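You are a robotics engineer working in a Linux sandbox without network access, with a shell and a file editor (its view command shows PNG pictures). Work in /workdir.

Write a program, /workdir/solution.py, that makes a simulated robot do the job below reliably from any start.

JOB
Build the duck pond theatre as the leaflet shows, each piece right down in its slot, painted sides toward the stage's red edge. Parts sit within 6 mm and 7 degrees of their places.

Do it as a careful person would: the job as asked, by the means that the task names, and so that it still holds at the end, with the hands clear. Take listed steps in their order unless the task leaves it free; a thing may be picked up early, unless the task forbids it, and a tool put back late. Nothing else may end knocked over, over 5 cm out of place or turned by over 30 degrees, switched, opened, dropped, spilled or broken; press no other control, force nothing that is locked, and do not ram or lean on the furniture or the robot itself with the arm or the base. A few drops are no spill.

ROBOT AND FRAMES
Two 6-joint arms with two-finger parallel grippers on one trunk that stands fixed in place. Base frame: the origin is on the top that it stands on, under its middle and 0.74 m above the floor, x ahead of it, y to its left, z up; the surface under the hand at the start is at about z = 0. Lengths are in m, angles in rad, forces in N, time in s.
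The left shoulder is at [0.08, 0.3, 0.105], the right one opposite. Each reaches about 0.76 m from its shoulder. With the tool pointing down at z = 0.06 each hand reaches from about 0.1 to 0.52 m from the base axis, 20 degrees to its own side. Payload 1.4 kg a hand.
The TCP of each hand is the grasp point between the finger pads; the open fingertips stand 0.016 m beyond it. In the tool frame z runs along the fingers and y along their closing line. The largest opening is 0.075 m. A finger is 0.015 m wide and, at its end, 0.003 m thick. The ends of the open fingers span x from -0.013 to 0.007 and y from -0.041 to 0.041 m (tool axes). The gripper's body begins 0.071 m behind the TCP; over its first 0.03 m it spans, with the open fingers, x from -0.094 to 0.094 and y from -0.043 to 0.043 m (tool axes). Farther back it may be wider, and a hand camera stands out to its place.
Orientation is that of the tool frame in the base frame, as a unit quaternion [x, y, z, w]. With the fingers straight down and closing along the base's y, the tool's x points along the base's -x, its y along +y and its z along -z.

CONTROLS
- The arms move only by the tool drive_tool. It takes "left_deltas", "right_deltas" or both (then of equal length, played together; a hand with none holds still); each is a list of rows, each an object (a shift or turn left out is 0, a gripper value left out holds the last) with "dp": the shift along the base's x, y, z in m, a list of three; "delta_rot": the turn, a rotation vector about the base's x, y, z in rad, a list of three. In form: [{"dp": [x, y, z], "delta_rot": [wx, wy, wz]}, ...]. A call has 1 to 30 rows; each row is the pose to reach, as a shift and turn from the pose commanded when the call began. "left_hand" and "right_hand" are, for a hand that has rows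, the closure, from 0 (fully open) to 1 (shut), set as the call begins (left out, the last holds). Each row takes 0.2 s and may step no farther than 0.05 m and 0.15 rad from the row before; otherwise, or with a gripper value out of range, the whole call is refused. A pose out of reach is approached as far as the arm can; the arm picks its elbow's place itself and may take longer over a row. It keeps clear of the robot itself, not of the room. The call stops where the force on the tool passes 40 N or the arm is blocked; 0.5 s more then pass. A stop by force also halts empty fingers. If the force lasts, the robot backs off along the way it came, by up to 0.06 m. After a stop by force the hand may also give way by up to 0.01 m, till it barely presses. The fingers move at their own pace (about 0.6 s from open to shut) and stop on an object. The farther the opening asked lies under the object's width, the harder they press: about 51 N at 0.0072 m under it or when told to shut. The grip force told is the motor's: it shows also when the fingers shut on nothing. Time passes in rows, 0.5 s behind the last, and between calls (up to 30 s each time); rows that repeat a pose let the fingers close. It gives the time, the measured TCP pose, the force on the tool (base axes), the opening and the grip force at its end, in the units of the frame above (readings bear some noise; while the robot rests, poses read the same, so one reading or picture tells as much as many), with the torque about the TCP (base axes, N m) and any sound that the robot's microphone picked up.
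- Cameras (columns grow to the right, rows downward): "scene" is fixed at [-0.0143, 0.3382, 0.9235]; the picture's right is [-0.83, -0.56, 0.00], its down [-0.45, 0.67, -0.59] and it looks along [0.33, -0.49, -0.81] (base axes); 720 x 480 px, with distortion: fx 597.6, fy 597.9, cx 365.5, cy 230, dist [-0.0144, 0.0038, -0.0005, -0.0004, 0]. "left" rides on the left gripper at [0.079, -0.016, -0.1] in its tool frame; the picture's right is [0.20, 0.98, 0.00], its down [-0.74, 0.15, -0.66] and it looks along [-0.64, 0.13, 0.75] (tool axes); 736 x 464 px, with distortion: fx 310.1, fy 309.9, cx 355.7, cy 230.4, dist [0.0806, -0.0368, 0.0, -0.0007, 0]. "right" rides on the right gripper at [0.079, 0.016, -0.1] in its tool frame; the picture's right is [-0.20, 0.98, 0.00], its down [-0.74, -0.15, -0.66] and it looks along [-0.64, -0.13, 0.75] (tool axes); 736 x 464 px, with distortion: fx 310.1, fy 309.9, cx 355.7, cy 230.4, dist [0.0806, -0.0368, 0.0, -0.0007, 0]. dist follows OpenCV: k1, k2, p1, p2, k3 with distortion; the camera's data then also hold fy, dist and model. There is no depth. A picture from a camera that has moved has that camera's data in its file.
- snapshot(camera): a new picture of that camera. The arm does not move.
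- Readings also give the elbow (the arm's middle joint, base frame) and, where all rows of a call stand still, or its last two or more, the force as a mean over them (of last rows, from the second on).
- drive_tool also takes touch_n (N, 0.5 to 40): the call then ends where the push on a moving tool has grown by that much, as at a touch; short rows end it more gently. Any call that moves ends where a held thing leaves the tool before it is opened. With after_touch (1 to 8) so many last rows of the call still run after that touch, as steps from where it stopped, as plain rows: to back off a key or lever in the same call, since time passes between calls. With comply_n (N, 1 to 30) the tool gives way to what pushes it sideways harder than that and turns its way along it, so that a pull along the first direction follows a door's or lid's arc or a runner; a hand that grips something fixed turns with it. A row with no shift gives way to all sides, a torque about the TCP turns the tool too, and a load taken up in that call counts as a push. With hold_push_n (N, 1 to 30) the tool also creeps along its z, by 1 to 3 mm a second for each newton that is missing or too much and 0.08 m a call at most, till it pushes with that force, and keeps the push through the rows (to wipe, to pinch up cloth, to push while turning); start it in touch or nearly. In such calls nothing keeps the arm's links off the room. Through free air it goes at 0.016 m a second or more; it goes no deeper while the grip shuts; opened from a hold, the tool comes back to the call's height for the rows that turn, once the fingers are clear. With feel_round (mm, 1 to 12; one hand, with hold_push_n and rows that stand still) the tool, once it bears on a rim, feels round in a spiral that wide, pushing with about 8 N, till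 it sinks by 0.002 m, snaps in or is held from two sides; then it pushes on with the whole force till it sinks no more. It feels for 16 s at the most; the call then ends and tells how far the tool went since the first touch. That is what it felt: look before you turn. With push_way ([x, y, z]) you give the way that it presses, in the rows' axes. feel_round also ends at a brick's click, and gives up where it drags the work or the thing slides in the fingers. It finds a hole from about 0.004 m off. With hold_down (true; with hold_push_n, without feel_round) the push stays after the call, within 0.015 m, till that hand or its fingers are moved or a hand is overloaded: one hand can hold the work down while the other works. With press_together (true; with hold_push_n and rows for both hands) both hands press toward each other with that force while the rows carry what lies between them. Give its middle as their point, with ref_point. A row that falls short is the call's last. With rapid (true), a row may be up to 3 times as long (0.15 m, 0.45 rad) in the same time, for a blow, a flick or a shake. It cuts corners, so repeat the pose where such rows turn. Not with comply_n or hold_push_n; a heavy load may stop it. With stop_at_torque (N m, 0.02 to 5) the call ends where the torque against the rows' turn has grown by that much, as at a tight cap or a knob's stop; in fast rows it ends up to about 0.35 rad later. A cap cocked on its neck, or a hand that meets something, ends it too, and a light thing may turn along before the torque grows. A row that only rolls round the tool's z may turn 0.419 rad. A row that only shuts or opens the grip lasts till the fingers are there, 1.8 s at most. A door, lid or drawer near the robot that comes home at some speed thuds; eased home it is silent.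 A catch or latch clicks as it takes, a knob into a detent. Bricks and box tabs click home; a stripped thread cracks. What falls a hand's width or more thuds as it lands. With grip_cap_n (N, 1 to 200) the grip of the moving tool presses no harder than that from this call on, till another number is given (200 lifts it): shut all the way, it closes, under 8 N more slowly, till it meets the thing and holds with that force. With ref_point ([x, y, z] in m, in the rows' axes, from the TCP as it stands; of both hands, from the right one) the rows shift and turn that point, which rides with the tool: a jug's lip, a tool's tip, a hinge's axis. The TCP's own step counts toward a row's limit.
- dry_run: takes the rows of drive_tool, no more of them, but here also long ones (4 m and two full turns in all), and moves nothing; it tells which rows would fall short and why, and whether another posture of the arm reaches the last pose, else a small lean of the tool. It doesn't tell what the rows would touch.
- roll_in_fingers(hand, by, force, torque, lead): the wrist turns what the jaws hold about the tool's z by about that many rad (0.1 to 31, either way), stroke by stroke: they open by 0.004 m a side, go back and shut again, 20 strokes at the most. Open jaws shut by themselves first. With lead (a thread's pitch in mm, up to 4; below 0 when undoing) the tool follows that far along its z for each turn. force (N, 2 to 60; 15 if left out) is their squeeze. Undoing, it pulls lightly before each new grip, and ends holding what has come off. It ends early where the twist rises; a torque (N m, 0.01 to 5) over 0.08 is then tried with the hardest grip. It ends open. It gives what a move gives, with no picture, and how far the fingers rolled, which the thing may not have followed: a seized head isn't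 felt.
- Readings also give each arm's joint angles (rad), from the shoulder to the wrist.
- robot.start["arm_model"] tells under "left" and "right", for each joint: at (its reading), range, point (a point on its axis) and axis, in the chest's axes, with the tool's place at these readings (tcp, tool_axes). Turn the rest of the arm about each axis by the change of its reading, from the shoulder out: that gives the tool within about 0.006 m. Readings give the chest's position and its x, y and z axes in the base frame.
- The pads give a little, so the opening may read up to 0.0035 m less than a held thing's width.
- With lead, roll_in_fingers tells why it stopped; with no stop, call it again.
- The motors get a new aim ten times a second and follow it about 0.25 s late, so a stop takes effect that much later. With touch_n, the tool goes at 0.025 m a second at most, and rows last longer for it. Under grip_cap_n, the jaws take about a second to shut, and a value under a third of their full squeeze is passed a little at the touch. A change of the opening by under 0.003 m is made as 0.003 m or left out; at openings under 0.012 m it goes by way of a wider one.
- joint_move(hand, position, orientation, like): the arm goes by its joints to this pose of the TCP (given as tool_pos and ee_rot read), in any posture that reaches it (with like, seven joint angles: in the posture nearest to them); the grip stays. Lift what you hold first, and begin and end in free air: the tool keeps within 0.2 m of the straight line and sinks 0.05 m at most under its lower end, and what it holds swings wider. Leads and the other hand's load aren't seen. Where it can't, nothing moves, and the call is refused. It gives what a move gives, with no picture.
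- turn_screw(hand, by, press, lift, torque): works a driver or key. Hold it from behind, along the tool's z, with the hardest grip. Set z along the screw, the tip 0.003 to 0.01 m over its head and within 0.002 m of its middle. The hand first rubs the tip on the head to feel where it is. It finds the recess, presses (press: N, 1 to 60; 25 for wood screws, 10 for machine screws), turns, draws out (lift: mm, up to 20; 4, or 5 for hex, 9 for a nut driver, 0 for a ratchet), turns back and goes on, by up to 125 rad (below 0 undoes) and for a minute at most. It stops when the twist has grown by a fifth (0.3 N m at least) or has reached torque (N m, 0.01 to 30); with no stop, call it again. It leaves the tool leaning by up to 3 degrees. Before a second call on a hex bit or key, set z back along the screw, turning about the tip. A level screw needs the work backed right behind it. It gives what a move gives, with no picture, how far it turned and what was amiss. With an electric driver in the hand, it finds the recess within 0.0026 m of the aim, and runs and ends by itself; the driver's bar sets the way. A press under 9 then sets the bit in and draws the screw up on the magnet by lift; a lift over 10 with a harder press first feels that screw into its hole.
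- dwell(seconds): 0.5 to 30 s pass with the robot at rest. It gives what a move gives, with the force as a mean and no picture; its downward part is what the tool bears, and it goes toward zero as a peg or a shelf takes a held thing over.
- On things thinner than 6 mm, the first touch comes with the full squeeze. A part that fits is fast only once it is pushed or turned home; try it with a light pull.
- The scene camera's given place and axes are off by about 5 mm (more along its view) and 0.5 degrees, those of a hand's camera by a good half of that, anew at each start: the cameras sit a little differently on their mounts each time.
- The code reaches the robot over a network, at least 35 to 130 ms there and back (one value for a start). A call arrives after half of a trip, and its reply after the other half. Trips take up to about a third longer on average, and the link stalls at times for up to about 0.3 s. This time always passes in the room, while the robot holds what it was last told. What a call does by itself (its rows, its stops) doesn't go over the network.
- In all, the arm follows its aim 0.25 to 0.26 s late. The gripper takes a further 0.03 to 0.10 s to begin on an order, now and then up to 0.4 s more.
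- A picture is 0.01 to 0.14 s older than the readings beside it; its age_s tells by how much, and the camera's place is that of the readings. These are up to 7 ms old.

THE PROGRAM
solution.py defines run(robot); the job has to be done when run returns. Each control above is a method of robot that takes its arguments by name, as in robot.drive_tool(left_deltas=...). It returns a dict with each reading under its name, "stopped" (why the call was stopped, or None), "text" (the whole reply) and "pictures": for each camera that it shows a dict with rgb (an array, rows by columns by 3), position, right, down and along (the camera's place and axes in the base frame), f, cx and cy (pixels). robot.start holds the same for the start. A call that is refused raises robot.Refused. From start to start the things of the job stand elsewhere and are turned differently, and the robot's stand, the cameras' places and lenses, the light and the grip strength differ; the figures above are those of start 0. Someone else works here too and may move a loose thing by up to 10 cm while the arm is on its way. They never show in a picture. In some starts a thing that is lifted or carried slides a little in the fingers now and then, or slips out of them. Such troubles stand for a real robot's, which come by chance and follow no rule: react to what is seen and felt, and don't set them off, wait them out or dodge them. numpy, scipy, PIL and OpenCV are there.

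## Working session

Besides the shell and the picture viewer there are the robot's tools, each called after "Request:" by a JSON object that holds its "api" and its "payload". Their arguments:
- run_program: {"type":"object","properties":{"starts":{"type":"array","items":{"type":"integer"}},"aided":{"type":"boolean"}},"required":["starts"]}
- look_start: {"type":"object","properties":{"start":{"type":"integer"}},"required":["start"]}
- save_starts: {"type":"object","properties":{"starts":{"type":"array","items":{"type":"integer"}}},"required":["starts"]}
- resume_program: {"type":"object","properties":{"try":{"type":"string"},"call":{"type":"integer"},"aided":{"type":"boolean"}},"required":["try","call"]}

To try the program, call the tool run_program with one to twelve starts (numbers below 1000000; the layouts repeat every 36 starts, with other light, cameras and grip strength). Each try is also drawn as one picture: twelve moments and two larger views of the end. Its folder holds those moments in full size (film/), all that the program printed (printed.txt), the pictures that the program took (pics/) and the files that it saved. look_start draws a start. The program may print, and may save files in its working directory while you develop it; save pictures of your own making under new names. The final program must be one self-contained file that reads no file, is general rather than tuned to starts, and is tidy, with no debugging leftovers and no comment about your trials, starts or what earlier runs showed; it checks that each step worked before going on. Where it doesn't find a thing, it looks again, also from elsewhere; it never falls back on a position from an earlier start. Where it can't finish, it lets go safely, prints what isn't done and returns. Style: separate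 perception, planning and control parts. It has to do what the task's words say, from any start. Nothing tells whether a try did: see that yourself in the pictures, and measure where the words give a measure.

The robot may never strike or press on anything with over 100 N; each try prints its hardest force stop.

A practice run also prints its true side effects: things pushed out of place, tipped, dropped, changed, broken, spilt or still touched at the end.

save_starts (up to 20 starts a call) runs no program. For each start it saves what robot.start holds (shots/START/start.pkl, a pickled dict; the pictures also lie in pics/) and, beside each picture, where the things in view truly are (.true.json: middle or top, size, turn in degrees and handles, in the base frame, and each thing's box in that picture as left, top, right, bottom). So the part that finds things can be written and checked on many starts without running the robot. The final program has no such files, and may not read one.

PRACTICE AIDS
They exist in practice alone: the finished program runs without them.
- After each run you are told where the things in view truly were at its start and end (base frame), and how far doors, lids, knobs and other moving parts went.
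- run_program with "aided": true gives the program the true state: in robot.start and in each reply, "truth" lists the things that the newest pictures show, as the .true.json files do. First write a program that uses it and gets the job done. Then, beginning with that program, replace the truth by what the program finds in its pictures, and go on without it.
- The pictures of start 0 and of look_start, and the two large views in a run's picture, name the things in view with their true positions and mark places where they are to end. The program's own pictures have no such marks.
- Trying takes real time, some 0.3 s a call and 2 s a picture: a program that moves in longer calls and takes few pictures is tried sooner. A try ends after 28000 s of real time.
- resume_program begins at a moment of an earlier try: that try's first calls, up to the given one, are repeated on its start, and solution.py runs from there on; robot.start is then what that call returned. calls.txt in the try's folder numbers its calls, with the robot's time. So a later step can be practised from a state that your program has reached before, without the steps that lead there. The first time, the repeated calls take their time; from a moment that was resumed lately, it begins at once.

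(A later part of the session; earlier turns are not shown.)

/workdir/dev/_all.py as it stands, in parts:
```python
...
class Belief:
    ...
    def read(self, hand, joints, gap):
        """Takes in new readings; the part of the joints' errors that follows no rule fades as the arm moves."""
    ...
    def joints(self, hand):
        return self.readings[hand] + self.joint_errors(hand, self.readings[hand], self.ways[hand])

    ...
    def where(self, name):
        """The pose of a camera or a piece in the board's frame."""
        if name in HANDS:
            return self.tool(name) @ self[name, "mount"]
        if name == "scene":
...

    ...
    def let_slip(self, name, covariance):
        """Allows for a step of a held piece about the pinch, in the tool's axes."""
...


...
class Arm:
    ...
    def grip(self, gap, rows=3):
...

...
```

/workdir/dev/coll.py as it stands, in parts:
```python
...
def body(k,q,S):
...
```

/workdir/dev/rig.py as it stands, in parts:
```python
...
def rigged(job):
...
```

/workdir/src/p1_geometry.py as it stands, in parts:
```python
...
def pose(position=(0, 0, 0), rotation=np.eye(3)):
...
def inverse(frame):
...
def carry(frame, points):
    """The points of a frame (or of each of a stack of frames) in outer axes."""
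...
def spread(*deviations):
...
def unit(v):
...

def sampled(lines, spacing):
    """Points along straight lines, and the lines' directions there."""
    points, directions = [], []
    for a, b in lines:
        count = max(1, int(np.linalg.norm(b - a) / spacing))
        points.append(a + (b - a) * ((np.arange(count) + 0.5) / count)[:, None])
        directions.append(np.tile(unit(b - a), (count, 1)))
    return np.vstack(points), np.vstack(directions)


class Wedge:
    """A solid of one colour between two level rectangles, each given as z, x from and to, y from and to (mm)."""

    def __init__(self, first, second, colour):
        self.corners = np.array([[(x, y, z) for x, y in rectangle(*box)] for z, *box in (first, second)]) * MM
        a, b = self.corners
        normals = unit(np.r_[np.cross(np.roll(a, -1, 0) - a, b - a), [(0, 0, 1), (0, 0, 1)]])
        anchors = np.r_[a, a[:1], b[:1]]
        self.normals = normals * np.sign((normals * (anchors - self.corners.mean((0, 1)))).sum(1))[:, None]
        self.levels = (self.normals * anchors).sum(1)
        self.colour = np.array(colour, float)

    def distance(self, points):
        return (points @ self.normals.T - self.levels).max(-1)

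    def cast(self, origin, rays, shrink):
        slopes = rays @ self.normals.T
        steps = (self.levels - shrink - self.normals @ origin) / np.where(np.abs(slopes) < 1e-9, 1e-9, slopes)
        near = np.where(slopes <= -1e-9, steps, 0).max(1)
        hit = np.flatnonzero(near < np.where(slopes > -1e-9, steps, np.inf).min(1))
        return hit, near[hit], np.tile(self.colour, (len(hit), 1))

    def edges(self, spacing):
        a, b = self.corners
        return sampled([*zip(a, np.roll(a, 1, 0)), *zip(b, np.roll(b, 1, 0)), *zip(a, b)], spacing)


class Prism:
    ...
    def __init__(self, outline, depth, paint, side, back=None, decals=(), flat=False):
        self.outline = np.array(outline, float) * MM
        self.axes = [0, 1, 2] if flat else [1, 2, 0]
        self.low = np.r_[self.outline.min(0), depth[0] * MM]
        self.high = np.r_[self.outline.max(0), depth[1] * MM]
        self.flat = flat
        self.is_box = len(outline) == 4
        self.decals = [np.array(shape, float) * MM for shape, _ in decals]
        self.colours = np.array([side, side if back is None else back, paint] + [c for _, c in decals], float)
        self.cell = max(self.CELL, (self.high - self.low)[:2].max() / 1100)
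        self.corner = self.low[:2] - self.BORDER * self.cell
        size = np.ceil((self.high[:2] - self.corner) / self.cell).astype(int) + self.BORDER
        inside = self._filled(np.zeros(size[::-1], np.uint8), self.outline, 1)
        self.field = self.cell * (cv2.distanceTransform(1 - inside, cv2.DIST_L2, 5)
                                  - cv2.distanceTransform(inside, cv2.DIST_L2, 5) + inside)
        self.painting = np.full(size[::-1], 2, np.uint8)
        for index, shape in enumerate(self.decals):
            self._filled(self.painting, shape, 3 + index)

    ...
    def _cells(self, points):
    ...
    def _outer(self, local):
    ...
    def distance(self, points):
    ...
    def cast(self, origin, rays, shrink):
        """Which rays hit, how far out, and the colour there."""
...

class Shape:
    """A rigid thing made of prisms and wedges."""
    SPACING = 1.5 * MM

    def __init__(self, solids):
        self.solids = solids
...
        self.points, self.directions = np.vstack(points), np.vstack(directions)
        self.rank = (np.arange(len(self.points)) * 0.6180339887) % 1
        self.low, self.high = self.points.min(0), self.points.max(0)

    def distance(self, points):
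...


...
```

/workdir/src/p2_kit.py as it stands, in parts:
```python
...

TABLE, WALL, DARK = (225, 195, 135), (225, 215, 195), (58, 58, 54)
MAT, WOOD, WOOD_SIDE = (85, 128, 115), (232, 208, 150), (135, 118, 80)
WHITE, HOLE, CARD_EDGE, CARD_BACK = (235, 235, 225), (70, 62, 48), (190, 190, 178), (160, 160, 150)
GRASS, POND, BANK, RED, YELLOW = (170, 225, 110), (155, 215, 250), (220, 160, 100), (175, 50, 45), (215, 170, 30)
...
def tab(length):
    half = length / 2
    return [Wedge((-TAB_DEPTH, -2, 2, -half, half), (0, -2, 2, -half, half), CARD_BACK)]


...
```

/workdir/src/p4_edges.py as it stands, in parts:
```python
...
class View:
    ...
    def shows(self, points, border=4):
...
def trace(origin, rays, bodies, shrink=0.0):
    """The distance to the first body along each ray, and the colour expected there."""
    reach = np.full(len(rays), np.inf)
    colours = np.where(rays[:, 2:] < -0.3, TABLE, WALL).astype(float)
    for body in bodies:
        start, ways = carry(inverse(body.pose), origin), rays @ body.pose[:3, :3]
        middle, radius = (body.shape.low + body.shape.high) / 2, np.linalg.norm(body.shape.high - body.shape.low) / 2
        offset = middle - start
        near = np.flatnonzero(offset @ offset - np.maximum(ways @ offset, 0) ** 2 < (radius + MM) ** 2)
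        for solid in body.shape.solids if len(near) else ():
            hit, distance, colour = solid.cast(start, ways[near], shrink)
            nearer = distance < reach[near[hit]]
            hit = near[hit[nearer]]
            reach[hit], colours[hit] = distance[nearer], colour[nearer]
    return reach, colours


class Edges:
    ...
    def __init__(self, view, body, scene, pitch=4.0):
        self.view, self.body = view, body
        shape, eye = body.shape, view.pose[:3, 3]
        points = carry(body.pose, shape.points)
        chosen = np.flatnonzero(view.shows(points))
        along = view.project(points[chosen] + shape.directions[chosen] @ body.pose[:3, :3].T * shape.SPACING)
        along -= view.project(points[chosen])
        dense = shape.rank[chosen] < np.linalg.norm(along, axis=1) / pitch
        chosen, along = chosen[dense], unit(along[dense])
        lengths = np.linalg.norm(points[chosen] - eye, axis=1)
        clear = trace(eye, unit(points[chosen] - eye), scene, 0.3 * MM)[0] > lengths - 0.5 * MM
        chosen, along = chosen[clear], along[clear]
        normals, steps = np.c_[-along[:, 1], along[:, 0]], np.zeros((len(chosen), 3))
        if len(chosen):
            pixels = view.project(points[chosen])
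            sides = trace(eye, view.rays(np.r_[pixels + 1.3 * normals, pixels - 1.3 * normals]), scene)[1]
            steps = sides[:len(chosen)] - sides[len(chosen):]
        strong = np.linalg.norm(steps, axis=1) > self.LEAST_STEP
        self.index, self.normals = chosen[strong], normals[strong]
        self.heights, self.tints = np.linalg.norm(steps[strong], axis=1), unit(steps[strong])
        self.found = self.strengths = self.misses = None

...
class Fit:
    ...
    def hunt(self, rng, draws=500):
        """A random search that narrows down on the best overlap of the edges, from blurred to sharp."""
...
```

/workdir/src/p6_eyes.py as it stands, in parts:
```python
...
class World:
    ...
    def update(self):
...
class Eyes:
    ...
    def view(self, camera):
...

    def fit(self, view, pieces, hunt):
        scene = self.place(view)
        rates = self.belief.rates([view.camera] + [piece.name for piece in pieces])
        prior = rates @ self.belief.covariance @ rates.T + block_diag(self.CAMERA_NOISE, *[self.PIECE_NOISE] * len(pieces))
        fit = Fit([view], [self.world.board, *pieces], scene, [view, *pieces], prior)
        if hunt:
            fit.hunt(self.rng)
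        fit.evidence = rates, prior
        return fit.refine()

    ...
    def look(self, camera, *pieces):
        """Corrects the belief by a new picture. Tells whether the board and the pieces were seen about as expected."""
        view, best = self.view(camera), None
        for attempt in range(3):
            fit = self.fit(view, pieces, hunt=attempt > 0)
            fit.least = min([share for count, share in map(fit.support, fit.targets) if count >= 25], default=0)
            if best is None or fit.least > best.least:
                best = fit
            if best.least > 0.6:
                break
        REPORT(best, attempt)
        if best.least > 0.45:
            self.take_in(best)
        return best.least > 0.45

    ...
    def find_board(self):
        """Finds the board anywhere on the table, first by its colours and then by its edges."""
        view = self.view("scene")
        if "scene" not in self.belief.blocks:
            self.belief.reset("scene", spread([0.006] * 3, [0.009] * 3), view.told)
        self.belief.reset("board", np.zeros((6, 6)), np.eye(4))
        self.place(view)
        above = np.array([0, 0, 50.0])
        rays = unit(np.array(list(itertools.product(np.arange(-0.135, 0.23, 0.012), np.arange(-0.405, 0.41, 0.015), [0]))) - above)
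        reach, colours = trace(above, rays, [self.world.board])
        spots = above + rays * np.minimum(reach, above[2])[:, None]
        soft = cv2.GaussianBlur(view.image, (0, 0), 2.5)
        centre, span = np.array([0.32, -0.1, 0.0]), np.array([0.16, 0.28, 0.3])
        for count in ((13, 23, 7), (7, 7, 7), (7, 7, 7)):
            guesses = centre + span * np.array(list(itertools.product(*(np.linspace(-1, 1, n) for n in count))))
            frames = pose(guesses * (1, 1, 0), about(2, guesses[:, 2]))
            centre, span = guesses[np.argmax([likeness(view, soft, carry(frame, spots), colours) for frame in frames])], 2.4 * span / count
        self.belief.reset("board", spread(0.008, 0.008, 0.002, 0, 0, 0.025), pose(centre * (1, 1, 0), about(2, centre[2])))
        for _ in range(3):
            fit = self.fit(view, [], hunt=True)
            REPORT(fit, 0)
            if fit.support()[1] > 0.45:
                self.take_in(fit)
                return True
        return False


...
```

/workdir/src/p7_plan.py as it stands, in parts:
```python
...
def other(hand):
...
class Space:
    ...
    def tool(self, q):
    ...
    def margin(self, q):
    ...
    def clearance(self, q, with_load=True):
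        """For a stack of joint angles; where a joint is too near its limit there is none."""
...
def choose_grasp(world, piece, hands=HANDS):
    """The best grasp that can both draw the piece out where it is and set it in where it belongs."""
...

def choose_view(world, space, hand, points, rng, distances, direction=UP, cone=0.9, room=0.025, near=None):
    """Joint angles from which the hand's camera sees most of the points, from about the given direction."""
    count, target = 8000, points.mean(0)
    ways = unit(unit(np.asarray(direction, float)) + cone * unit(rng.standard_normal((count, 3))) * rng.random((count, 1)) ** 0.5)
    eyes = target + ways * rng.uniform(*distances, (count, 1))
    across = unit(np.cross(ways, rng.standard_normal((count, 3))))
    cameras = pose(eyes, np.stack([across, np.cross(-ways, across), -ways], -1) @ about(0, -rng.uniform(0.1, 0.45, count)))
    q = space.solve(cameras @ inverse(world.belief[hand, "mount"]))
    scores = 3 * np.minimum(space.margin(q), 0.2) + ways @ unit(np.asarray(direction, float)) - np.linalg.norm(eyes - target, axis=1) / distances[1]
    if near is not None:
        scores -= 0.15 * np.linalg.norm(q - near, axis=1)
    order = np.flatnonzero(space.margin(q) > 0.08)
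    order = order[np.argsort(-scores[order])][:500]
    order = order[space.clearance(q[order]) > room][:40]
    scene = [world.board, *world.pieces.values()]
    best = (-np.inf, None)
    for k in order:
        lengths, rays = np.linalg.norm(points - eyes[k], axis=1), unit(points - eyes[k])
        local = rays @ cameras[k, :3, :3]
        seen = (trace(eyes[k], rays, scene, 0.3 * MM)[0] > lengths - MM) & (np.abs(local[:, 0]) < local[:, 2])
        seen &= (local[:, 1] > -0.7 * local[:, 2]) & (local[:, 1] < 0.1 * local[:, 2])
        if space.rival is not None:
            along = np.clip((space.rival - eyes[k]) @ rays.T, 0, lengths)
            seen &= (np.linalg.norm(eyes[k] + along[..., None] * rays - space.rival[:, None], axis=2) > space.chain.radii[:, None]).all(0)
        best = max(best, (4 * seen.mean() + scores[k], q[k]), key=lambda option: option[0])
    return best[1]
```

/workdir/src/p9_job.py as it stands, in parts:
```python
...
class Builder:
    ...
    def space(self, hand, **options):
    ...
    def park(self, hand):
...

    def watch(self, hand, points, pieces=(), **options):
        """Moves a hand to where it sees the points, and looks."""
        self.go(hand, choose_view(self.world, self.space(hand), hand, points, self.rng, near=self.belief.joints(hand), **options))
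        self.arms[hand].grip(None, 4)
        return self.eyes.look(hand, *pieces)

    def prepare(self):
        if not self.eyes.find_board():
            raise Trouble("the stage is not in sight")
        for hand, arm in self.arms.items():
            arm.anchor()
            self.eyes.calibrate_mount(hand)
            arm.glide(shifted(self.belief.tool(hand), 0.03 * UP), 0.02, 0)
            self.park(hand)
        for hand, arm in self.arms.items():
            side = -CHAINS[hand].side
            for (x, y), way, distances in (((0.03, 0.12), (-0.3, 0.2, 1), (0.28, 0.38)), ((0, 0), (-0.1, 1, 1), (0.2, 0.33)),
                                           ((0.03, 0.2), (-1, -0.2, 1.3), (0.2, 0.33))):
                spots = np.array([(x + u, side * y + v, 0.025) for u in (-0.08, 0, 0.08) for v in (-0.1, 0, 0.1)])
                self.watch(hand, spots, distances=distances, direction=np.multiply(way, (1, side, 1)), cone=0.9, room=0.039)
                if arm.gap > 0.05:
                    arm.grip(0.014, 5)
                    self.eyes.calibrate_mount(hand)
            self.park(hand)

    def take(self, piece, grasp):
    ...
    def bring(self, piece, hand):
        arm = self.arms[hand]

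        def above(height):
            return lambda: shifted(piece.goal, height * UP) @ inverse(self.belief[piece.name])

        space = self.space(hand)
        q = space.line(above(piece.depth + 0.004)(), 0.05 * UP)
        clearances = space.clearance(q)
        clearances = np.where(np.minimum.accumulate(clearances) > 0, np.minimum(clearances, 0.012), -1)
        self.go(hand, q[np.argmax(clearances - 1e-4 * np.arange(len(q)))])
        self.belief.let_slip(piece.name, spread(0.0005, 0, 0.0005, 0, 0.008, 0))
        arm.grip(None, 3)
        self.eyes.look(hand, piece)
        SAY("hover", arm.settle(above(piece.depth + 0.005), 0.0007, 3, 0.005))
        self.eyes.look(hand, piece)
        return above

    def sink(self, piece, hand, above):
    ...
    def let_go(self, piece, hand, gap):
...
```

View /workdir/pics/a.png

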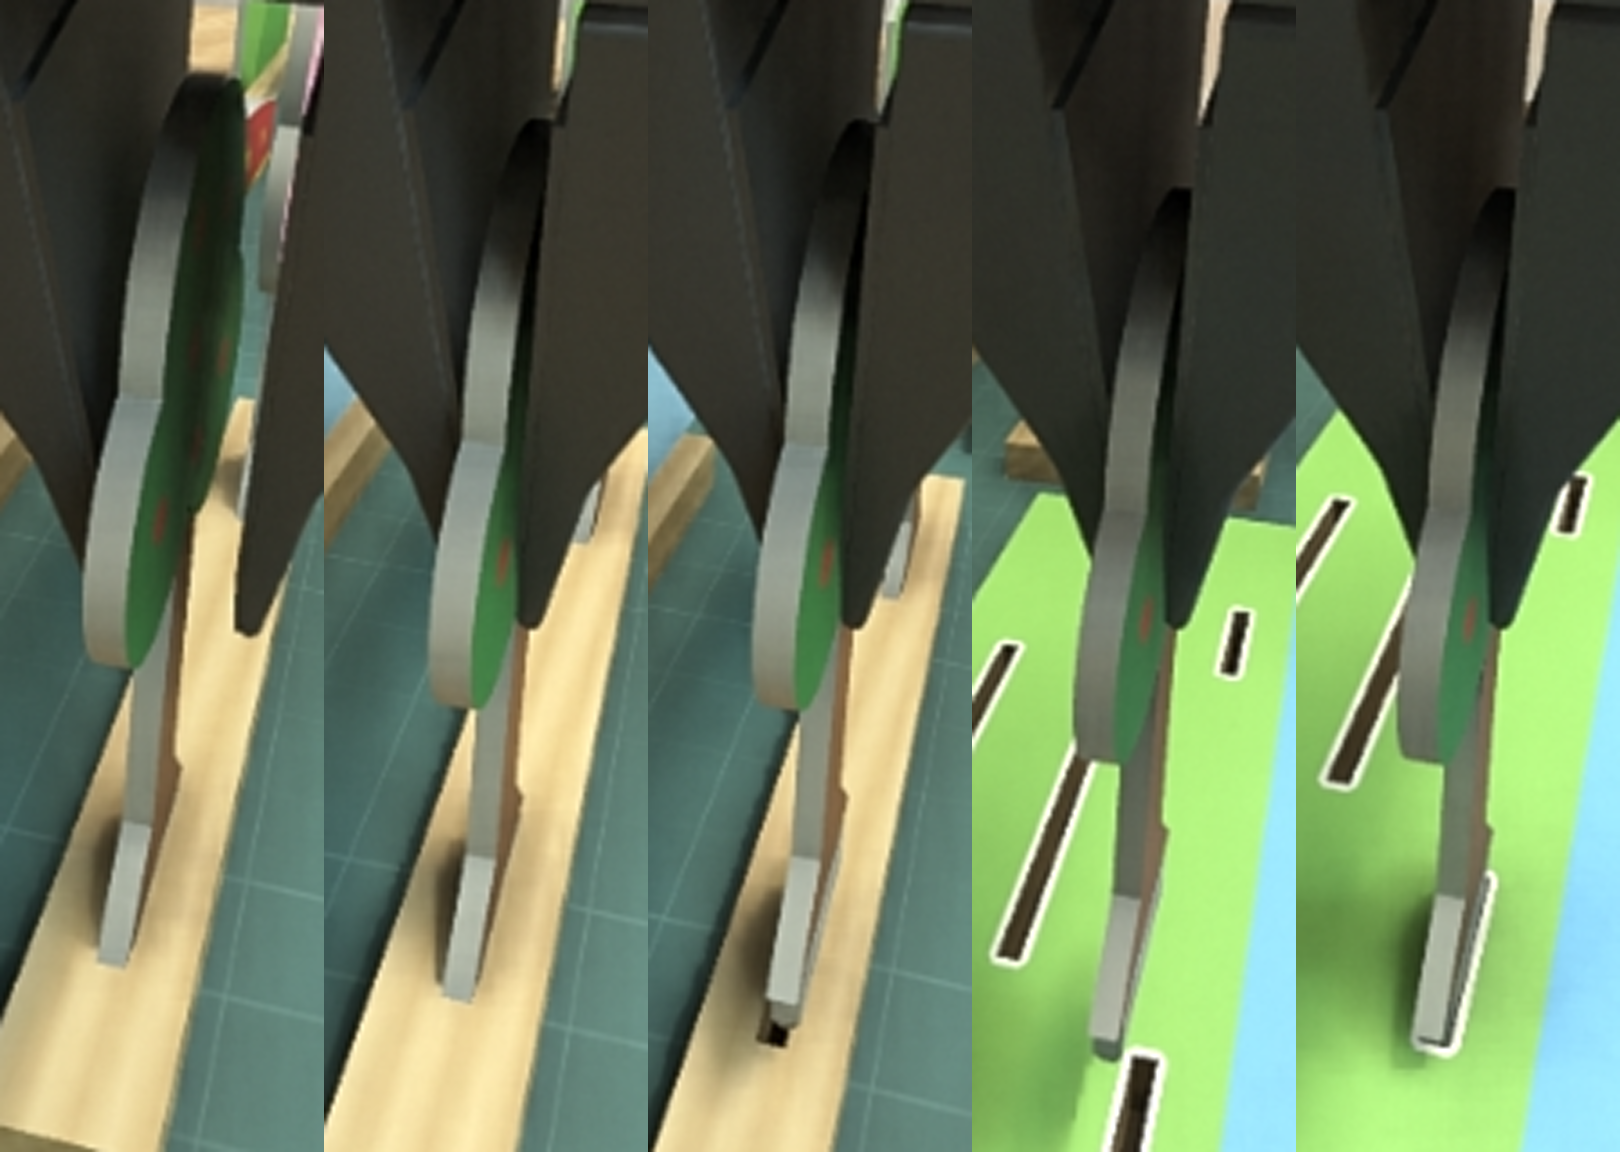

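```bash
cd /workdir; python - <<'EOF'
s=open('src/p1_geometry.py').read()
a=s.index('def sampled('); b=s.index('class Wedge:')
s=s[:a]+'''def sampled(lines, spacing):
    """Points along straight lines, the lines' directions, and the normals of the two facets that meet in a line
    which shows only as a silhouette."""
    points, directions, facets = [], [], []
    for a, b, *normals in lines:
        count = max(1, int(np.linalg.norm(b - a) / spacing))
        points.append(a + (b - a) * ((np.arange(count) + 0.5) / count)[:, None])
        directions.append(np.tile(unit(b - a), (count, 1)))
        facets.append(np.tile(normals or np.zeros((2, 3)), (count, 1, 1)))
    return np.vstack(points), np.vstack(directions), np.vstack(facets)


def lit(normals, up):
    """The share of a colour that faces show, in light from above."""
    return (0.68 + 0.32 * (normals @ up))[:, None]


'''+s[b:]
s=s.replace('''    def cast(self, origin, rays, shrink):
        slopes''','''    def cast(self, origin, rays, shrink, up):
        slopes''')
s=s.replace('''        near = np.where(slopes <= -1e-9, steps, 0).max(1)
        hit = np.flatnonzero(near < np.where(slopes > -1e-9, steps, np.inf).min(1))
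        return hit, near[hit], np.tile(self.colour, (len(hit), 1))''','''        entries = np.where(slopes <= -1e-9, steps, 0)
        hit = np.flatnonzero(entries.max(1) < np.where(slopes > -1e-9, steps, np.inf).min(1))
        return hit, entries[hit].max(1), self.colour * lit(self.normals[entries[hit].argmax(1)], up)''')
s=s.replace('''        self.outline = np.array(outline, float) * MM
''','''        self.outline = np.array(outline, float) * MM
        if cv2.contourArea(np.float32(outline), True) < 0:
            self.outline = self.outline[::-1]
        ways = unit(np.roll(self.outline, -1, 0) - self.outline)
        self.normals = np.c_[ways[:, 1], -ways[:, 0], np.zeros(len(ways))]
''')
a=s.index('    def cast(self, origin, rays, shrink):\n        """Which'); b=s.index('class Shape:')
s=s[:a]+'''    def cast(self, origin, rays, shrink, up):
        """Which rays hit, how far out, and the colour there."""
        origin, rays = origin[self.axes], rays[:, self.axes]
        rays = np.where(np.abs(rays) < 1e-9, 1e-9, rays)
        first, second = (self.low + shrink - origin) / rays, (self.high - shrink - origin) / rays
        entries = np.minimum(first, second)
        hit = np.flatnonzero(np.maximum(entries.max(1), 0) < np.maximum(first, second).min(1))
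        if len(hit) == 0:
            return hit, np.zeros(0), np.zeros((0, 3))
        rays, enter, leave = rays[hit], entries[hit, 2], np.maximum(first, second)[hit, 2]
        face = (enter > 0) & (self.field[self._cells(origin + enter[:, None] * rays)] <= -shrink)
        face &= entries[hit].argmax(1) == 2
        corners = self.outline - shrink * unit(self.normals + np.roll(self.normals, 1, 0))[:, :2] - origin[:2]
        sides = rays[:, :2] @ (corners[:, ::-1] * (1, -1)).T
        slopes = rays @ self.normals.T
        steps = (corners * self.normals[:, :2]).sum(1) / np.minimum(slopes, -1e-9)
        crossing = (sides * np.roll(sides, -1, 1) <= 0) & (slopes < 0) & (steps > 0)
        steps = np.where(crossing & (steps >= enter[:, None] - 1e-4) & (steps <= leave[:, None]), steps, np.inf)
        near = np.where(face, enter, steps.min(1))
        kept = np.isfinite(near)
        face, rays, near, facet = face[kept], rays[kept], near[kept], steps[kept].argmin(1)
        painted = face & ((rays[:, 2] < 0) == self.flat)
        colours = self.colours[np.where(painted, self.painting[self._cells(origin + near[:, None] * rays)], face.astype(int))]
        return hit[kept], near, colours * np.where(face[:, None] | self.flat, 1, lit(self.normals[facet], up[self.axes]))

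    def edges(self, spacing):
        """Points on the edges and the decals' borders."""
        front = self.high[2] if self.flat else self.low[2]
        loops = [(self.outline, self.low[2]), (self.outline, self.high[2])] + [(d, front) for d in self.decals]
        lines = [(np.r_[a, w], np.r_[b, w]) for loop, w in loops for a, b in zip(loop, np.roll(loop, -1, 0))]
        across = [(np.r_[corner, self.low[2]], np.r_[corner, self.high[2]]) + ((a, b) if a @ b > 0.8 else ())
                  for corner, a, b in zip(self.outline, self.normals, np.roll(self.normals, 1, 0))]
        parts = zip(sampled(lines, spacing), sampled(across, spacing if self.flat else spacing / 2))
        return [self._outer(np.vstack(part)) for part in parts]


'''+s[b:]
s=s.replace('''        points, directions = zip(*(solid.edges(self.SPACING) for solid in solids))
        self.points, self.directions = np.vstack(points), np.vstack(directions)
''','''        self.points, self.directions, self.facets = map(np.vstack, zip(*(solid.edges(self.SPACING) for solid in solids)))
''')
open('src/p1_geometry.py','w').write(s)
s=open('src/p4_edges.py').read()
s=s.replace("solid.cast(start, ways[near], shrink)","solid.cast(start, ways[near], shrink, body.pose[2, :3])")
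s=s.replace('''        chosen = np.flatnonzero(view.shows(points))
''','''        facing = np.einsum("nfc,nc->nf", shape.facets, shape.points - carry(inverse(body.pose), eye))
        chosen = np.flatnonzero(view.shows(points) & (facing[:, 0] * facing[:, 1] <= 0))
''')
open('src/p4_edges.py','w').write(s)
s=open('src/p2_kit.py').read()
s=s.replace("(190, 190, 178), (160, 160, 150)","(205, 205, 195), (120, 118, 105)").replace("(0, -2, 2, -half, half), CARD_BACK)","(0, -2, 2, -half, half), CARD_EDGE)").replace("(58, 58, 54)","(70, 70, 66)")
open('src/p2_kit.py','w').write(s)
s=open('src/p7_plan.py').read()
a=s.index('def choose_view(')
s=s[:a]+'''def choose_view(world, space, hand, points, facing, rng, distance=0.15, room=0.02):
    """Joint angles from which the hand's camera sees the points best: from the side they face, and from no
    nearer than the distance."""
    chain, mount, target, here = space.chain, world.belief[hand, "mount"], points.mean(0), world.belief.joints(hand)
    scene = [world.board, *world.pieces.values()]

    def framed(local):
        slopes = local[..., :2] / np.maximum(local[..., 2:], 1e-3)
        return np.minimum(1.05 - np.abs(slopes[..., 0]), np.minimum(slopes[..., 1] + 0.68, 0.6 * np.abs(slopes[..., 0]) - 0.05 - slopes[..., 1]))

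    def share_seen(camera):
        eye = camera[:3, 3]
        lengths, rays = np.linalg.norm(points - eye, axis=1), unit(points - eye)
        seen = (trace(eye, rays, scene, 0.3 * MM)[0] > lengths - MM) & (framed(rays @ camera[:3, :3]) > 0)
        along = np.clip((space.rival - eye) @ rays.T, 0, lengths)
        gaps = np.linalg.norm(eye + along[..., None] * rays - space.rival[:, None], axis=2)
        return (seen & (gaps > chain.radii[:, None]).all(0)).mean()

    q, best = rng.uniform(chain.LOW, chain.HIGH, (30000, 6)), []
    q[:, 0] = rng.uniform(-1.3, 1.7, len(q))
    for scatter in (0.25, 0.12, 0.06):
        cameras = space.tool(q) @ mount
        offsets = cameras[:, :3, 3] - target
        lengths = np.linalg.norm(offsets, axis=1)
        scores = np.log(np.maximum(offsets @ unit(np.asarray(facing, float)), 1e-3) / lengths) - np.abs(np.log(lengths / distance))
        scores += 4 * np.minimum(framed(carry(inverse(cameras), target[None])[:, 0]), 0.25) - 0.06 * np.linalg.norm(q - here, axis=1)
        order = np.flatnonzero((space.margin(q) > 0.08) & (cameras[:, 2, 3] > 0.05) & (offsets[:, 2] > 0.01))
        order = order[np.argsort(-scores[order])][:300]
        order = order[space.clearance(q[order]) > room][:25]
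        best = sorted(best + [(scores[k] + 3 * share_seen(cameras[k]), q[k]) for k in order], key=lambda option: -option[0])[:5]
        if not best:
            return None
        q = np.vstack([angles + rng.normal(0, scatter, (500, 6)) for _, angles in best])
    return best[0][1]
'''
open('src/p7_plan.py','w').write(s)
s=open('src/p9_job.py').read()
s=s.replace('''    def watch(self, hand, points, pieces=(), **options):''','''    def watch(self, hand, points, facing, pieces=(), **options):''').replace("hand, points, self.rng, near=self.belief.joints(hand), **options","hand, points, facing, self.rng, **options")
a=s.index("            for (x, y), way, distances in"); b=s.index("                if arm.gap > 0.05")
s=s[:a]+'''            for (x, y), (u, v), distance in (((0.03, 0.12), (-0.3, 0.2), 0.33), ((0, 0), (0, 1), 0.25), ((0.03, 0.2), (-0.8, -0.3), 0.25)):
                spots = np.array(list(itertools.product((-0.08, 0, 0.08), (-0.1, 0, 0.1), [0.03]))) + (x, side * y, 0)
                self.watch(hand, spots, (u, side * v, 1), distance=distance, room=0.039)
'''+s[b:]
s=s.replace('''        clearances = np.where(np.minimum.accumulate(clearances) > 0, np.minimum(clearances, 0.012), -1)''','''        clearances = np.where(np.minimum.accumulate(clearances) > 0, np.minimum(clearances, 0.025), -1)''')
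s=s.replace('''        self.belief.let_slip(piece.name, spread(0.0005, 0, 0.0005, 0, 0.008, 0))
        arm.grip(None, 3)
        self.eyes.look(hand, piece)
''','''        arm.grip(None, 3)
        self.belief.let_slip(piece.name, spread(0.006, 0, 0.006, 0, 0.06, 0))
        self.world.update()
        self.watch(other(hand), carry(piece.pose, piece.shape.points[piece.shape.rank < 40 / len(piece.shape.rank)]), (-1, 0, 0.3), [piece])
        self.eyes.look(hand, piece)
''')
open('src/p9_job.py','w').write(s)
s=open('src/p6_eyes.py').read()
s=s.replace("fit = self.fit(view, pieces, hunt=attempt > 0)","fit = self.fit(view, pieces)").replace("def fit(self, view, pieces, hunt):","def fit(self, view, pieces):").replace("        if hunt:\n            fit.hunt(self.rng)\n        fit.evidence","        fit.hunt(self.rng)\n        fit.evidence").replace("self.fit(view, [], hunt=True)","self.fit(view, [])")
open('src/p6_eyes.py','w').write(s)
EOF
cat > solution.py <<'EOF'
import sys; sys.path.insert(0,'/workdir/dev')
from rig import *
def job(b,spy):
    b.prepare()
    for name in ('sky','apple tree','mother duck','second duckling','right reed','left pillar'):
        p=b.world.pieces[name]; g=choose_grasp(b.world,p); print(name,g.hand,g.tool[:3,2:].T)
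        b.park(other(g.hand)); b.take(p,g); above=b.bring(p,g.hand)
        b.eyes.look(other(g.hand),p)
        b.sink(p,g.hand,above); b.eyes.look(other(g.hand),p); b.let_go(p,g.hand,g.gap); b.eyes.look(other(g.hand),p)
run=rigged(job)
EOF
cd dev; python t9.py | head -4;  python fake.py 0 2>&1 | grep -v '^  \[' | tail -18 | cut -c1-200
```

```text
0 True 1 (1237, 0.9345189975747777) [ 6.6 -4.9] 0.003 1.3 True 0.88 [-2.4 -0.4  0.4] True 0.93 [-1.2 -2.2  2.5] 
1 True 1 (1207, 0.9254349627174814) [ -3.7 -12.4] -0.008 1.2 True 0.88 [ 1.5 -0.  -0.3] True 0.95 [ 3.5 -0.8  0.4] 
2 True 1 (1425, 0.9424561403508772) [ 1.9 -4. ] 0.001 1.3 True 0.88 [-3.1 -2.4  1.5] True 0.81 [ 0.5  0.1 -2.2] 
5 True 1 (1161, 0.9646856158484065) [-0.2  2.6] 0.001 1.3 True 0.87 [ 2.9 -0.7  0.6] True 0.79 [-2.1 -0.5  3.4] 
    look 1 scene 1237/0.93 try 0 [ 1.5 -1.7  2.8 -1.7  1.2 -4.4]
sky left [[ 0.     -0.766  -0.6428]
 [ 0.      0.0077  0.1053]]
apple tree left [[ 0.     -0.342  -0.9397]
 [ 0.      0.0055  0.0699]]
mother duck left [[ 0.     -0.1736 -0.9848]
 [ 0.      0.0073  0.0254]]
second duckling right [[ 0.      0.     -1.    ]
 [ 0.      0.0048  0.0208]]
right reed right [[ 0.      0.     -1.    ]
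 [ 0.      0.0031  0.0219]]
left pillar right [[ 0.      0.     -1.    ]
 [ 0.     -0.0031  0.082 ]]
calls 226 real 23 in calls 0 cpu 29
rows 1937
```

```bash
cd /workdir; ls; ls src dev runs; wc -l src/*.py; cat src/p0_head.py src/p1_geometry.py
```

```text
dev
pics
runs
shots
solution.py
src
start0
dev:
__pycache__
_all.py
arm.py
ba.py
coll.py
fake.py
geo.py
kin.py
lib.py
mont.py
poses8.pkl
poses8b.pkl
reach.py
rig.py
show.py
t1.py
t10.py
t11.py
t2.py
t3.py
t4.py
t5.py
t6.py
t7.py
t8.py
t9.py
views.py
views0.pkl
vis.py

runs:
002_start1
004_start0
005_start0
006_start0
007_start0
008_start0
009_start0

src:
p0_head.py
p1_geometry.py
p2_kit.py
p3_robot.py
p4_edges.py
p5_belief.py
p6_eyes.py
p7_plan.py
p8_control.py
p9_job.py
   15 src/p0_head.py
  255 src/p1_geometry.py
  124 src/p2_kit.py
  118 src/p3_robot.py
  255 src/p4_edges.py
  121 src/p5_belief.py
  157 src/p6_eyes.py
  227 src/p7_plan.py
  120 src/p8_control.py
  131 src/p9_job.py
 1523 total
"""Builds the duck pond theatre with two arms, guided by the hand cameras.

Parts: geometry, the kit's model, the robot's model, perception, planning, control, the job.
Lengths are in metres unless a table says millimetres; poses are 4 x 4 matrices.
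"""
import itertools

import cv2
import numpy as np
from scipy.linalg import block_diag
from scipy.ndimage import minimum_filter1d
from scipy.spatial.transform import Rotation

MM = 0.001
HANDS = ("left", "right")
# ======================================================================================
# Geometry
# ======================================================================================


def turn(vector):
    return cv2.Rodrigues(np.asarray(vector, float))[0]


def turn_vector(matrix):
    m = matrix
    sines = np.array([m[2, 1] - m[1, 2], m[0, 2] - m[2, 0], m[1, 0] - m[0, 1]]) / 2
    sine, cosine = np.linalg.norm(sines), (m[0, 0] + m[1, 1] + m[2, 2] - 1) / 2
    if cosine < -0.9:
        return Rotation.from_matrix(m[:3, :3]).as_rotvec()
    return sines * (np.arctan2(sine, cosine) / sine if sine > 1e-12 else 1)


def about(axis, angle):
    """Rotations about one of the three axes, for one angle or an array of them."""
    matrix = np.zeros(np.shape(angle) + (3, 3))
    i, j = (axis + 1) % 3, (axis + 2) % 3
    matrix[..., axis, axis] = 1
    matrix[..., i, i] = matrix[..., j, j] = np.cos(angle)
    matrix[..., j, i] = np.sin(angle)
    matrix[..., i, j] = -matrix[..., j, i]
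    return matrix


def pose(position=(0, 0, 0), rotation=np.eye(3)):
    matrix = np.zeros(np.broadcast_shapes(np.shape(position)[:-1], np.shape(rotation)[:-2]) + (4, 4))
    matrix[..., :3, :3], matrix[..., :3, 3], matrix[..., 3, 3] = rotation, position, 1
    return matrix


def inverse(frame):
    back = np.swapaxes(frame[..., :3, :3], -1, -2)
    return pose(-(back @ frame[..., :3, 3:])[..., 0], back)


def carry(frame, points):
    """The points of a frame (or of each of a stack of frames) in outer axes."""
    shift = frame[..., None, :3, 3] if frame.ndim > 2 else frame[:3, 3]
    return np.asarray(points, float) @ np.swapaxes(frame[..., :3, :3], -1, -2) + shift


def nudged(frame, step):
    """The frame shifted by step[:3] and turned about its own origin by step[3:], in outer axes."""
    return pose(frame[:3, 3] + step[:3], turn(step[3:6]) @ frame[:3, :3])


def shifted(frame, shift):
    return pose(frame[..., :3, 3] + shift, frame[..., :3, :3])


def difference(frame, reference):
    """The step that nudges reference into frame."""
    return np.r_[frame[:3, 3] - reference[:3, 3], turn_vector(frame[:3, :3] @ reference[:3, :3].T)]


def swung(covariance, arm):
    """The covariance of a frame's step, given that of a pivot from which it lies at this offset."""
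    lever = np.eye(6)
    lever[:3, 3:] = np.cross(arm, np.eye(3))
    return lever @ covariance @ lever.T


def spread(*deviations):
    return np.diag(np.square(np.hstack(deviations).astype(float)))


def unit(v):
    return v / np.maximum(np.linalg.norm(v, axis=-1, keepdims=True), 1e-12)


def rectangle(u0, u1, v0, v1):
    return [(u0, v0), (u1, v0), (u1, v1), (u0, v1)]


def ellipse(u, v, width, height=None):
    height = height or width
    angles = np.linspace(0, 2 * np.pi, int(10 * np.sqrt(max(width, height))), endpoint=False)
    return np.c_[u + width * np.cos(angles), v + height * np.sin(angles)]


def star(u, v, outer, inner, tips, first):
    angles = np.radians(first) + np.arange(2 * tips) * np.pi / tips
    return np.tile([outer, inner], tips)[:, None] * np.c_[np.cos(angles), np.sin(angles)] + (u, v)


def merged(outlines, within=rectangle(-150, 150, 0, 150)):
    """The outline of several overlapping ones, cut to a rectangle."""
    fine = 16
    low = np.maximum(np.vstack(outlines).min(0), np.min(within, 0))
    high = np.minimum(np.vstack(outlines).max(0), np.max(within, 0))
    image = np.zeros(np.rint((high - low) * fine).astype(int)[::-1] + 1, np.uint8)
    for outline in outlines:
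        cv2.fillPoly(image, [np.rint((np.array(outline) - low) * fine).astype(np.int32)], 1)
    contour = max(cv2.findContours(image, cv2.RETR_EXTERNAL, cv2.CHAIN_APPROX_SIMPLE)[0], key=cv2.contourArea)
    return cv2.approxPolyDP(contour, 0.1 * fine, True)[:, 0] / fine + low


def sampled(lines, spacing):
    """Points along straight lines, the lines' directions, and the normals of the two facets that meet in a line
    which shows only as a silhouette."""
    points, directions, facets = [], [], []
    for a, b, *normals in lines:
        count = max(1, int(np.linalg.norm(b - a) / spacing))
        points.append(a + (b - a) * ((np.arange(count) + 0.5) / count)[:, None])
        directions.append(np.tile(unit(b - a), (count, 1)))
        facets.append(np.tile(normals or np.zeros((2, 3)), (count, 1, 1)))
    return np.vstack(points), np.vstack(directions), np.vstack(facets)


def lit(normals, up):
    """The share of a colour that faces show, in light from above."""
    return (0.68 + 0.32 * (normals @ up))[:, None]


class Wedge:
    """A solid of one colour between two level rectangles, each given as z, x from and to, y from and to (mm)."""

    def __init__(self, first, second, colour):
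        self.corners = np.array([[(x, y, z) for x, y in rectangle(*box)] for z, *box in (first, second)]) * MM
        a, b = self.corners
        normals = unit(np.r_[np.cross(np.roll(a, -1, 0) - a, b - a), [(0, 0, 1), (0, 0, 1)]])
        anchors = np.r_[a, a[:1], b[:1]]
        self.normals = normals * np.sign((normals * (anchors - self.corners.mean((0, 1)))).sum(1))[:, None]
        self.levels = (self.normals * anchors).sum(1)
        self.colour = np.array(colour, float)

    def distance(self, points):
        return (points @ self.normals.T - self.levels).max(-1)

    def cast(self, origin, rays, shrink, up):
        slopes = rays @ self.normals.T
        steps = (self.levels - shrink - self.normals @ origin) / np.where(np.abs(slopes) < 1e-9, 1e-9, slopes)
        entries = np.where(slopes <= -1e-9, steps, 0)
        hit = np.flatnonzero(entries.max(1) < np.where(slopes > -1e-9, steps, np.inf).min(1))
        return hit, entries[hit].max(1), self.colour * lit(self.normals[entries[hit].argmax(1)], up)

    def edges(self, spacing):
        a, b = self.corners
        return sampled([*zip(a, np.roll(a, 1, 0)), *zip(b, np.roll(b, 1, 0)), *zip(a, b)], spacing)


class Prism:
    """An outline (mm) drawn out along one axis, with paint on one of its two faces.

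    Upright prisms have their outline in y and z and their paint toward -x; flat ones have it in x and y
    and their paint on top. A decal is an outline with a colour.
    """
    CELL = 0.25 * MM
    BORDER = 40

    def __init__(self, outline, depth, paint, side, back=None, decals=(), flat=False):
        self.outline = np.array(outline, float) * MM
        if cv2.contourArea(np.float32(outline), True) < 0:
            self.outline = self.outline[::-1]
        ways = unit(np.roll(self.outline, -1, 0) - self.outline)
        self.normals = np.c_[ways[:, 1], -ways[:, 0], np.zeros(len(ways))]
        self.axes = [0, 1, 2] if flat else [1, 2, 0]
        self.low = np.r_[self.outline.min(0), depth[0] * MM]
        self.high = np.r_[self.outline.max(0), depth[1] * MM]
        self.flat = flat
        self.is_box = len(outline) == 4
        self.decals = [np.array(shape, float) * MM for shape, _ in decals]
        self.colours = np.array([side, side if back is None else back, paint] + [c for _, c in decals], float)
        self.cell = max(self.CELL, (self.high - self.low)[:2].max() / 1100)
        self.corner = self.low[:2] - self.BORDER * self.cell
        size = np.ceil((self.high[:2] - self.corner) / self.cell).astype(int) + self.BORDER
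        inside = self._filled(np.zeros(size[::-1], np.uint8), self.outline, 1)
        self.field = self.cell * (cv2.distanceTransform(1 - inside, cv2.DIST_L2, 5)
                                  - cv2.distanceTransform(inside, cv2.DIST_L2, 5) + inside)
        self.painting = np.full(size[::-1], 2, np.uint8)
        for index, shape in enumerate(self.decals):
            self._filled(self.painting, shape, 3 + index)

    def _filled(self, image, shape, value):
        return cv2.fillPoly(image, [np.round((shape - self.corner) / self.cell * 16).astype(np.int32)], value, shift=4)

    def _cells(self, points):
        cells = np.rint((points[..., :2] - self.corner) / self.cell).astype(int)
        return np.clip(cells[..., 1], 0, self.field.shape[0] - 1), np.clip(cells[..., 0], 0, self.field.shape[1] - 1)

    def _outer(self, local):
        points = np.empty_like(local)
        points[..., self.axes] = local
        return points

    def distance(self, points):
        local = points[..., self.axes]
        beyond = np.maximum(self.low - local, local - self.high)
        across = np.hypot(np.maximum(beyond[..., 0], 0), np.maximum(beyond[..., 1], 0))
        across = np.where(across > 0, across, beyond[..., :2].max(-1))
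        if not self.is_box:
            across = np.maximum(across, self.field[self._cells(local)])
        along = beyond[..., 2]
        return np.hypot(np.maximum(across, 0), np.maximum(along, 0)) + np.minimum(np.maximum(across, along), 0)

    def cast(self, origin, rays, shrink, up):
        """Which rays hit, how far out, and the colour there."""
        origin, rays = origin[self.axes], rays[:, self.axes]
        rays = np.where(np.abs(rays) < 1e-9, 1e-9, rays)
        first, second = (self.low + shrink - origin) / rays, (self.high - shrink - origin) / rays
        entries = np.minimum(first, second)
        hit = np.flatnonzero(np.maximum(entries.max(1), 0) < np.maximum(first, second).min(1))
        if len(hit) == 0:
            return hit, np.zeros(0), np.zeros((0, 3))
        rays, enter, leave = rays[hit], entries[hit, 2], np.maximum(first, second)[hit, 2]
        face = (enter > 0) & (self.field[self._cells(origin + enter[:, None] * rays)] <= -shrink)
        face &= entries[hit].argmax(1) == 2
        corners = self.outline - shrink * unit(self.normals + np.roll(self.normals, 1, 0))[:, :2] - origin[:2]
        sides = rays[:, :2] @ (corners[:, ::-1] * (1, -1)).T
        slopes = rays @ self.normals.T
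        steps = (corners * self.normals[:, :2]).sum(1) / np.minimum(slopes, -1e-9)
        crossing = (sides * np.roll(sides, -1, 1) <= 0) & (slopes < 0) & (steps > 0)
        steps = np.where(crossing & (steps >= enter[:, None] - 1e-4) & (steps <= leave[:, None]), steps, np.inf)
        near = np.where(face, enter, steps.min(1))
        kept = np.isfinite(near)
        face, rays, near, facet = face[kept], rays[kept], near[kept], steps[kept].argmin(1)
        painted = face & ((rays[:, 2] < 0) == self.flat)
        colours = self.colours[np.where(painted, self.painting[self._cells(origin + near[:, None] * rays)], face.astype(int))]
        return hit[kept], near, colours * np.where(face[:, None] | self.flat, 1, lit(self.normals[facet], up[self.axes]))

    def edges(self, spacing):
        """Points on the edges and the decals' borders."""
        front = self.high[2] if self.flat else self.low[2]
        loops = [(self.outline, self.low[2]), (self.outline, self.high[2])] + [(d, front) for d in self.decals]
        lines = [(np.r_[a, w], np.r_[b, w]) for loop, w in loops for a, b in zip(loop, np.roll(loop, -1, 0))]
        across = [(np.r_[corner, self.low[2]], np.r_[corner, self.high[2]]) + ((a, b) if a @ b > 0.8 else ())
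                  for corner, a, b in zip(self.outline, self.normals, np.roll(self.normals, 1, 0))]
        parts = zip(sampled(lines, spacing), sampled(across, spacing if self.flat else spacing / 2))
        return [self._outer(np.vstack(part)) for part in parts]


class Shape:
    """A rigid thing made of prisms and wedges."""
    SPACING = 1.5 * MM

    def __init__(self, solids):
        self.solids = solids
        self.points, self.directions, self.facets = map(np.vstack, zip(*(solid.edges(self.SPACING) for solid in solids)))
        self.rank = (np.arange(len(self.points)) * 0.6180339887) % 1
        self.low, self.high = self.points.min(0), self.points.max(0)

    def distance(self, points):
        return np.min([solid.distance(points) for solid in self.solids], axis=0)


class Body:
    """A shape at a pose in the board's frame."""

    def __init__(self, shape, frame):
        self.shape, self.pose = shape, frame
```

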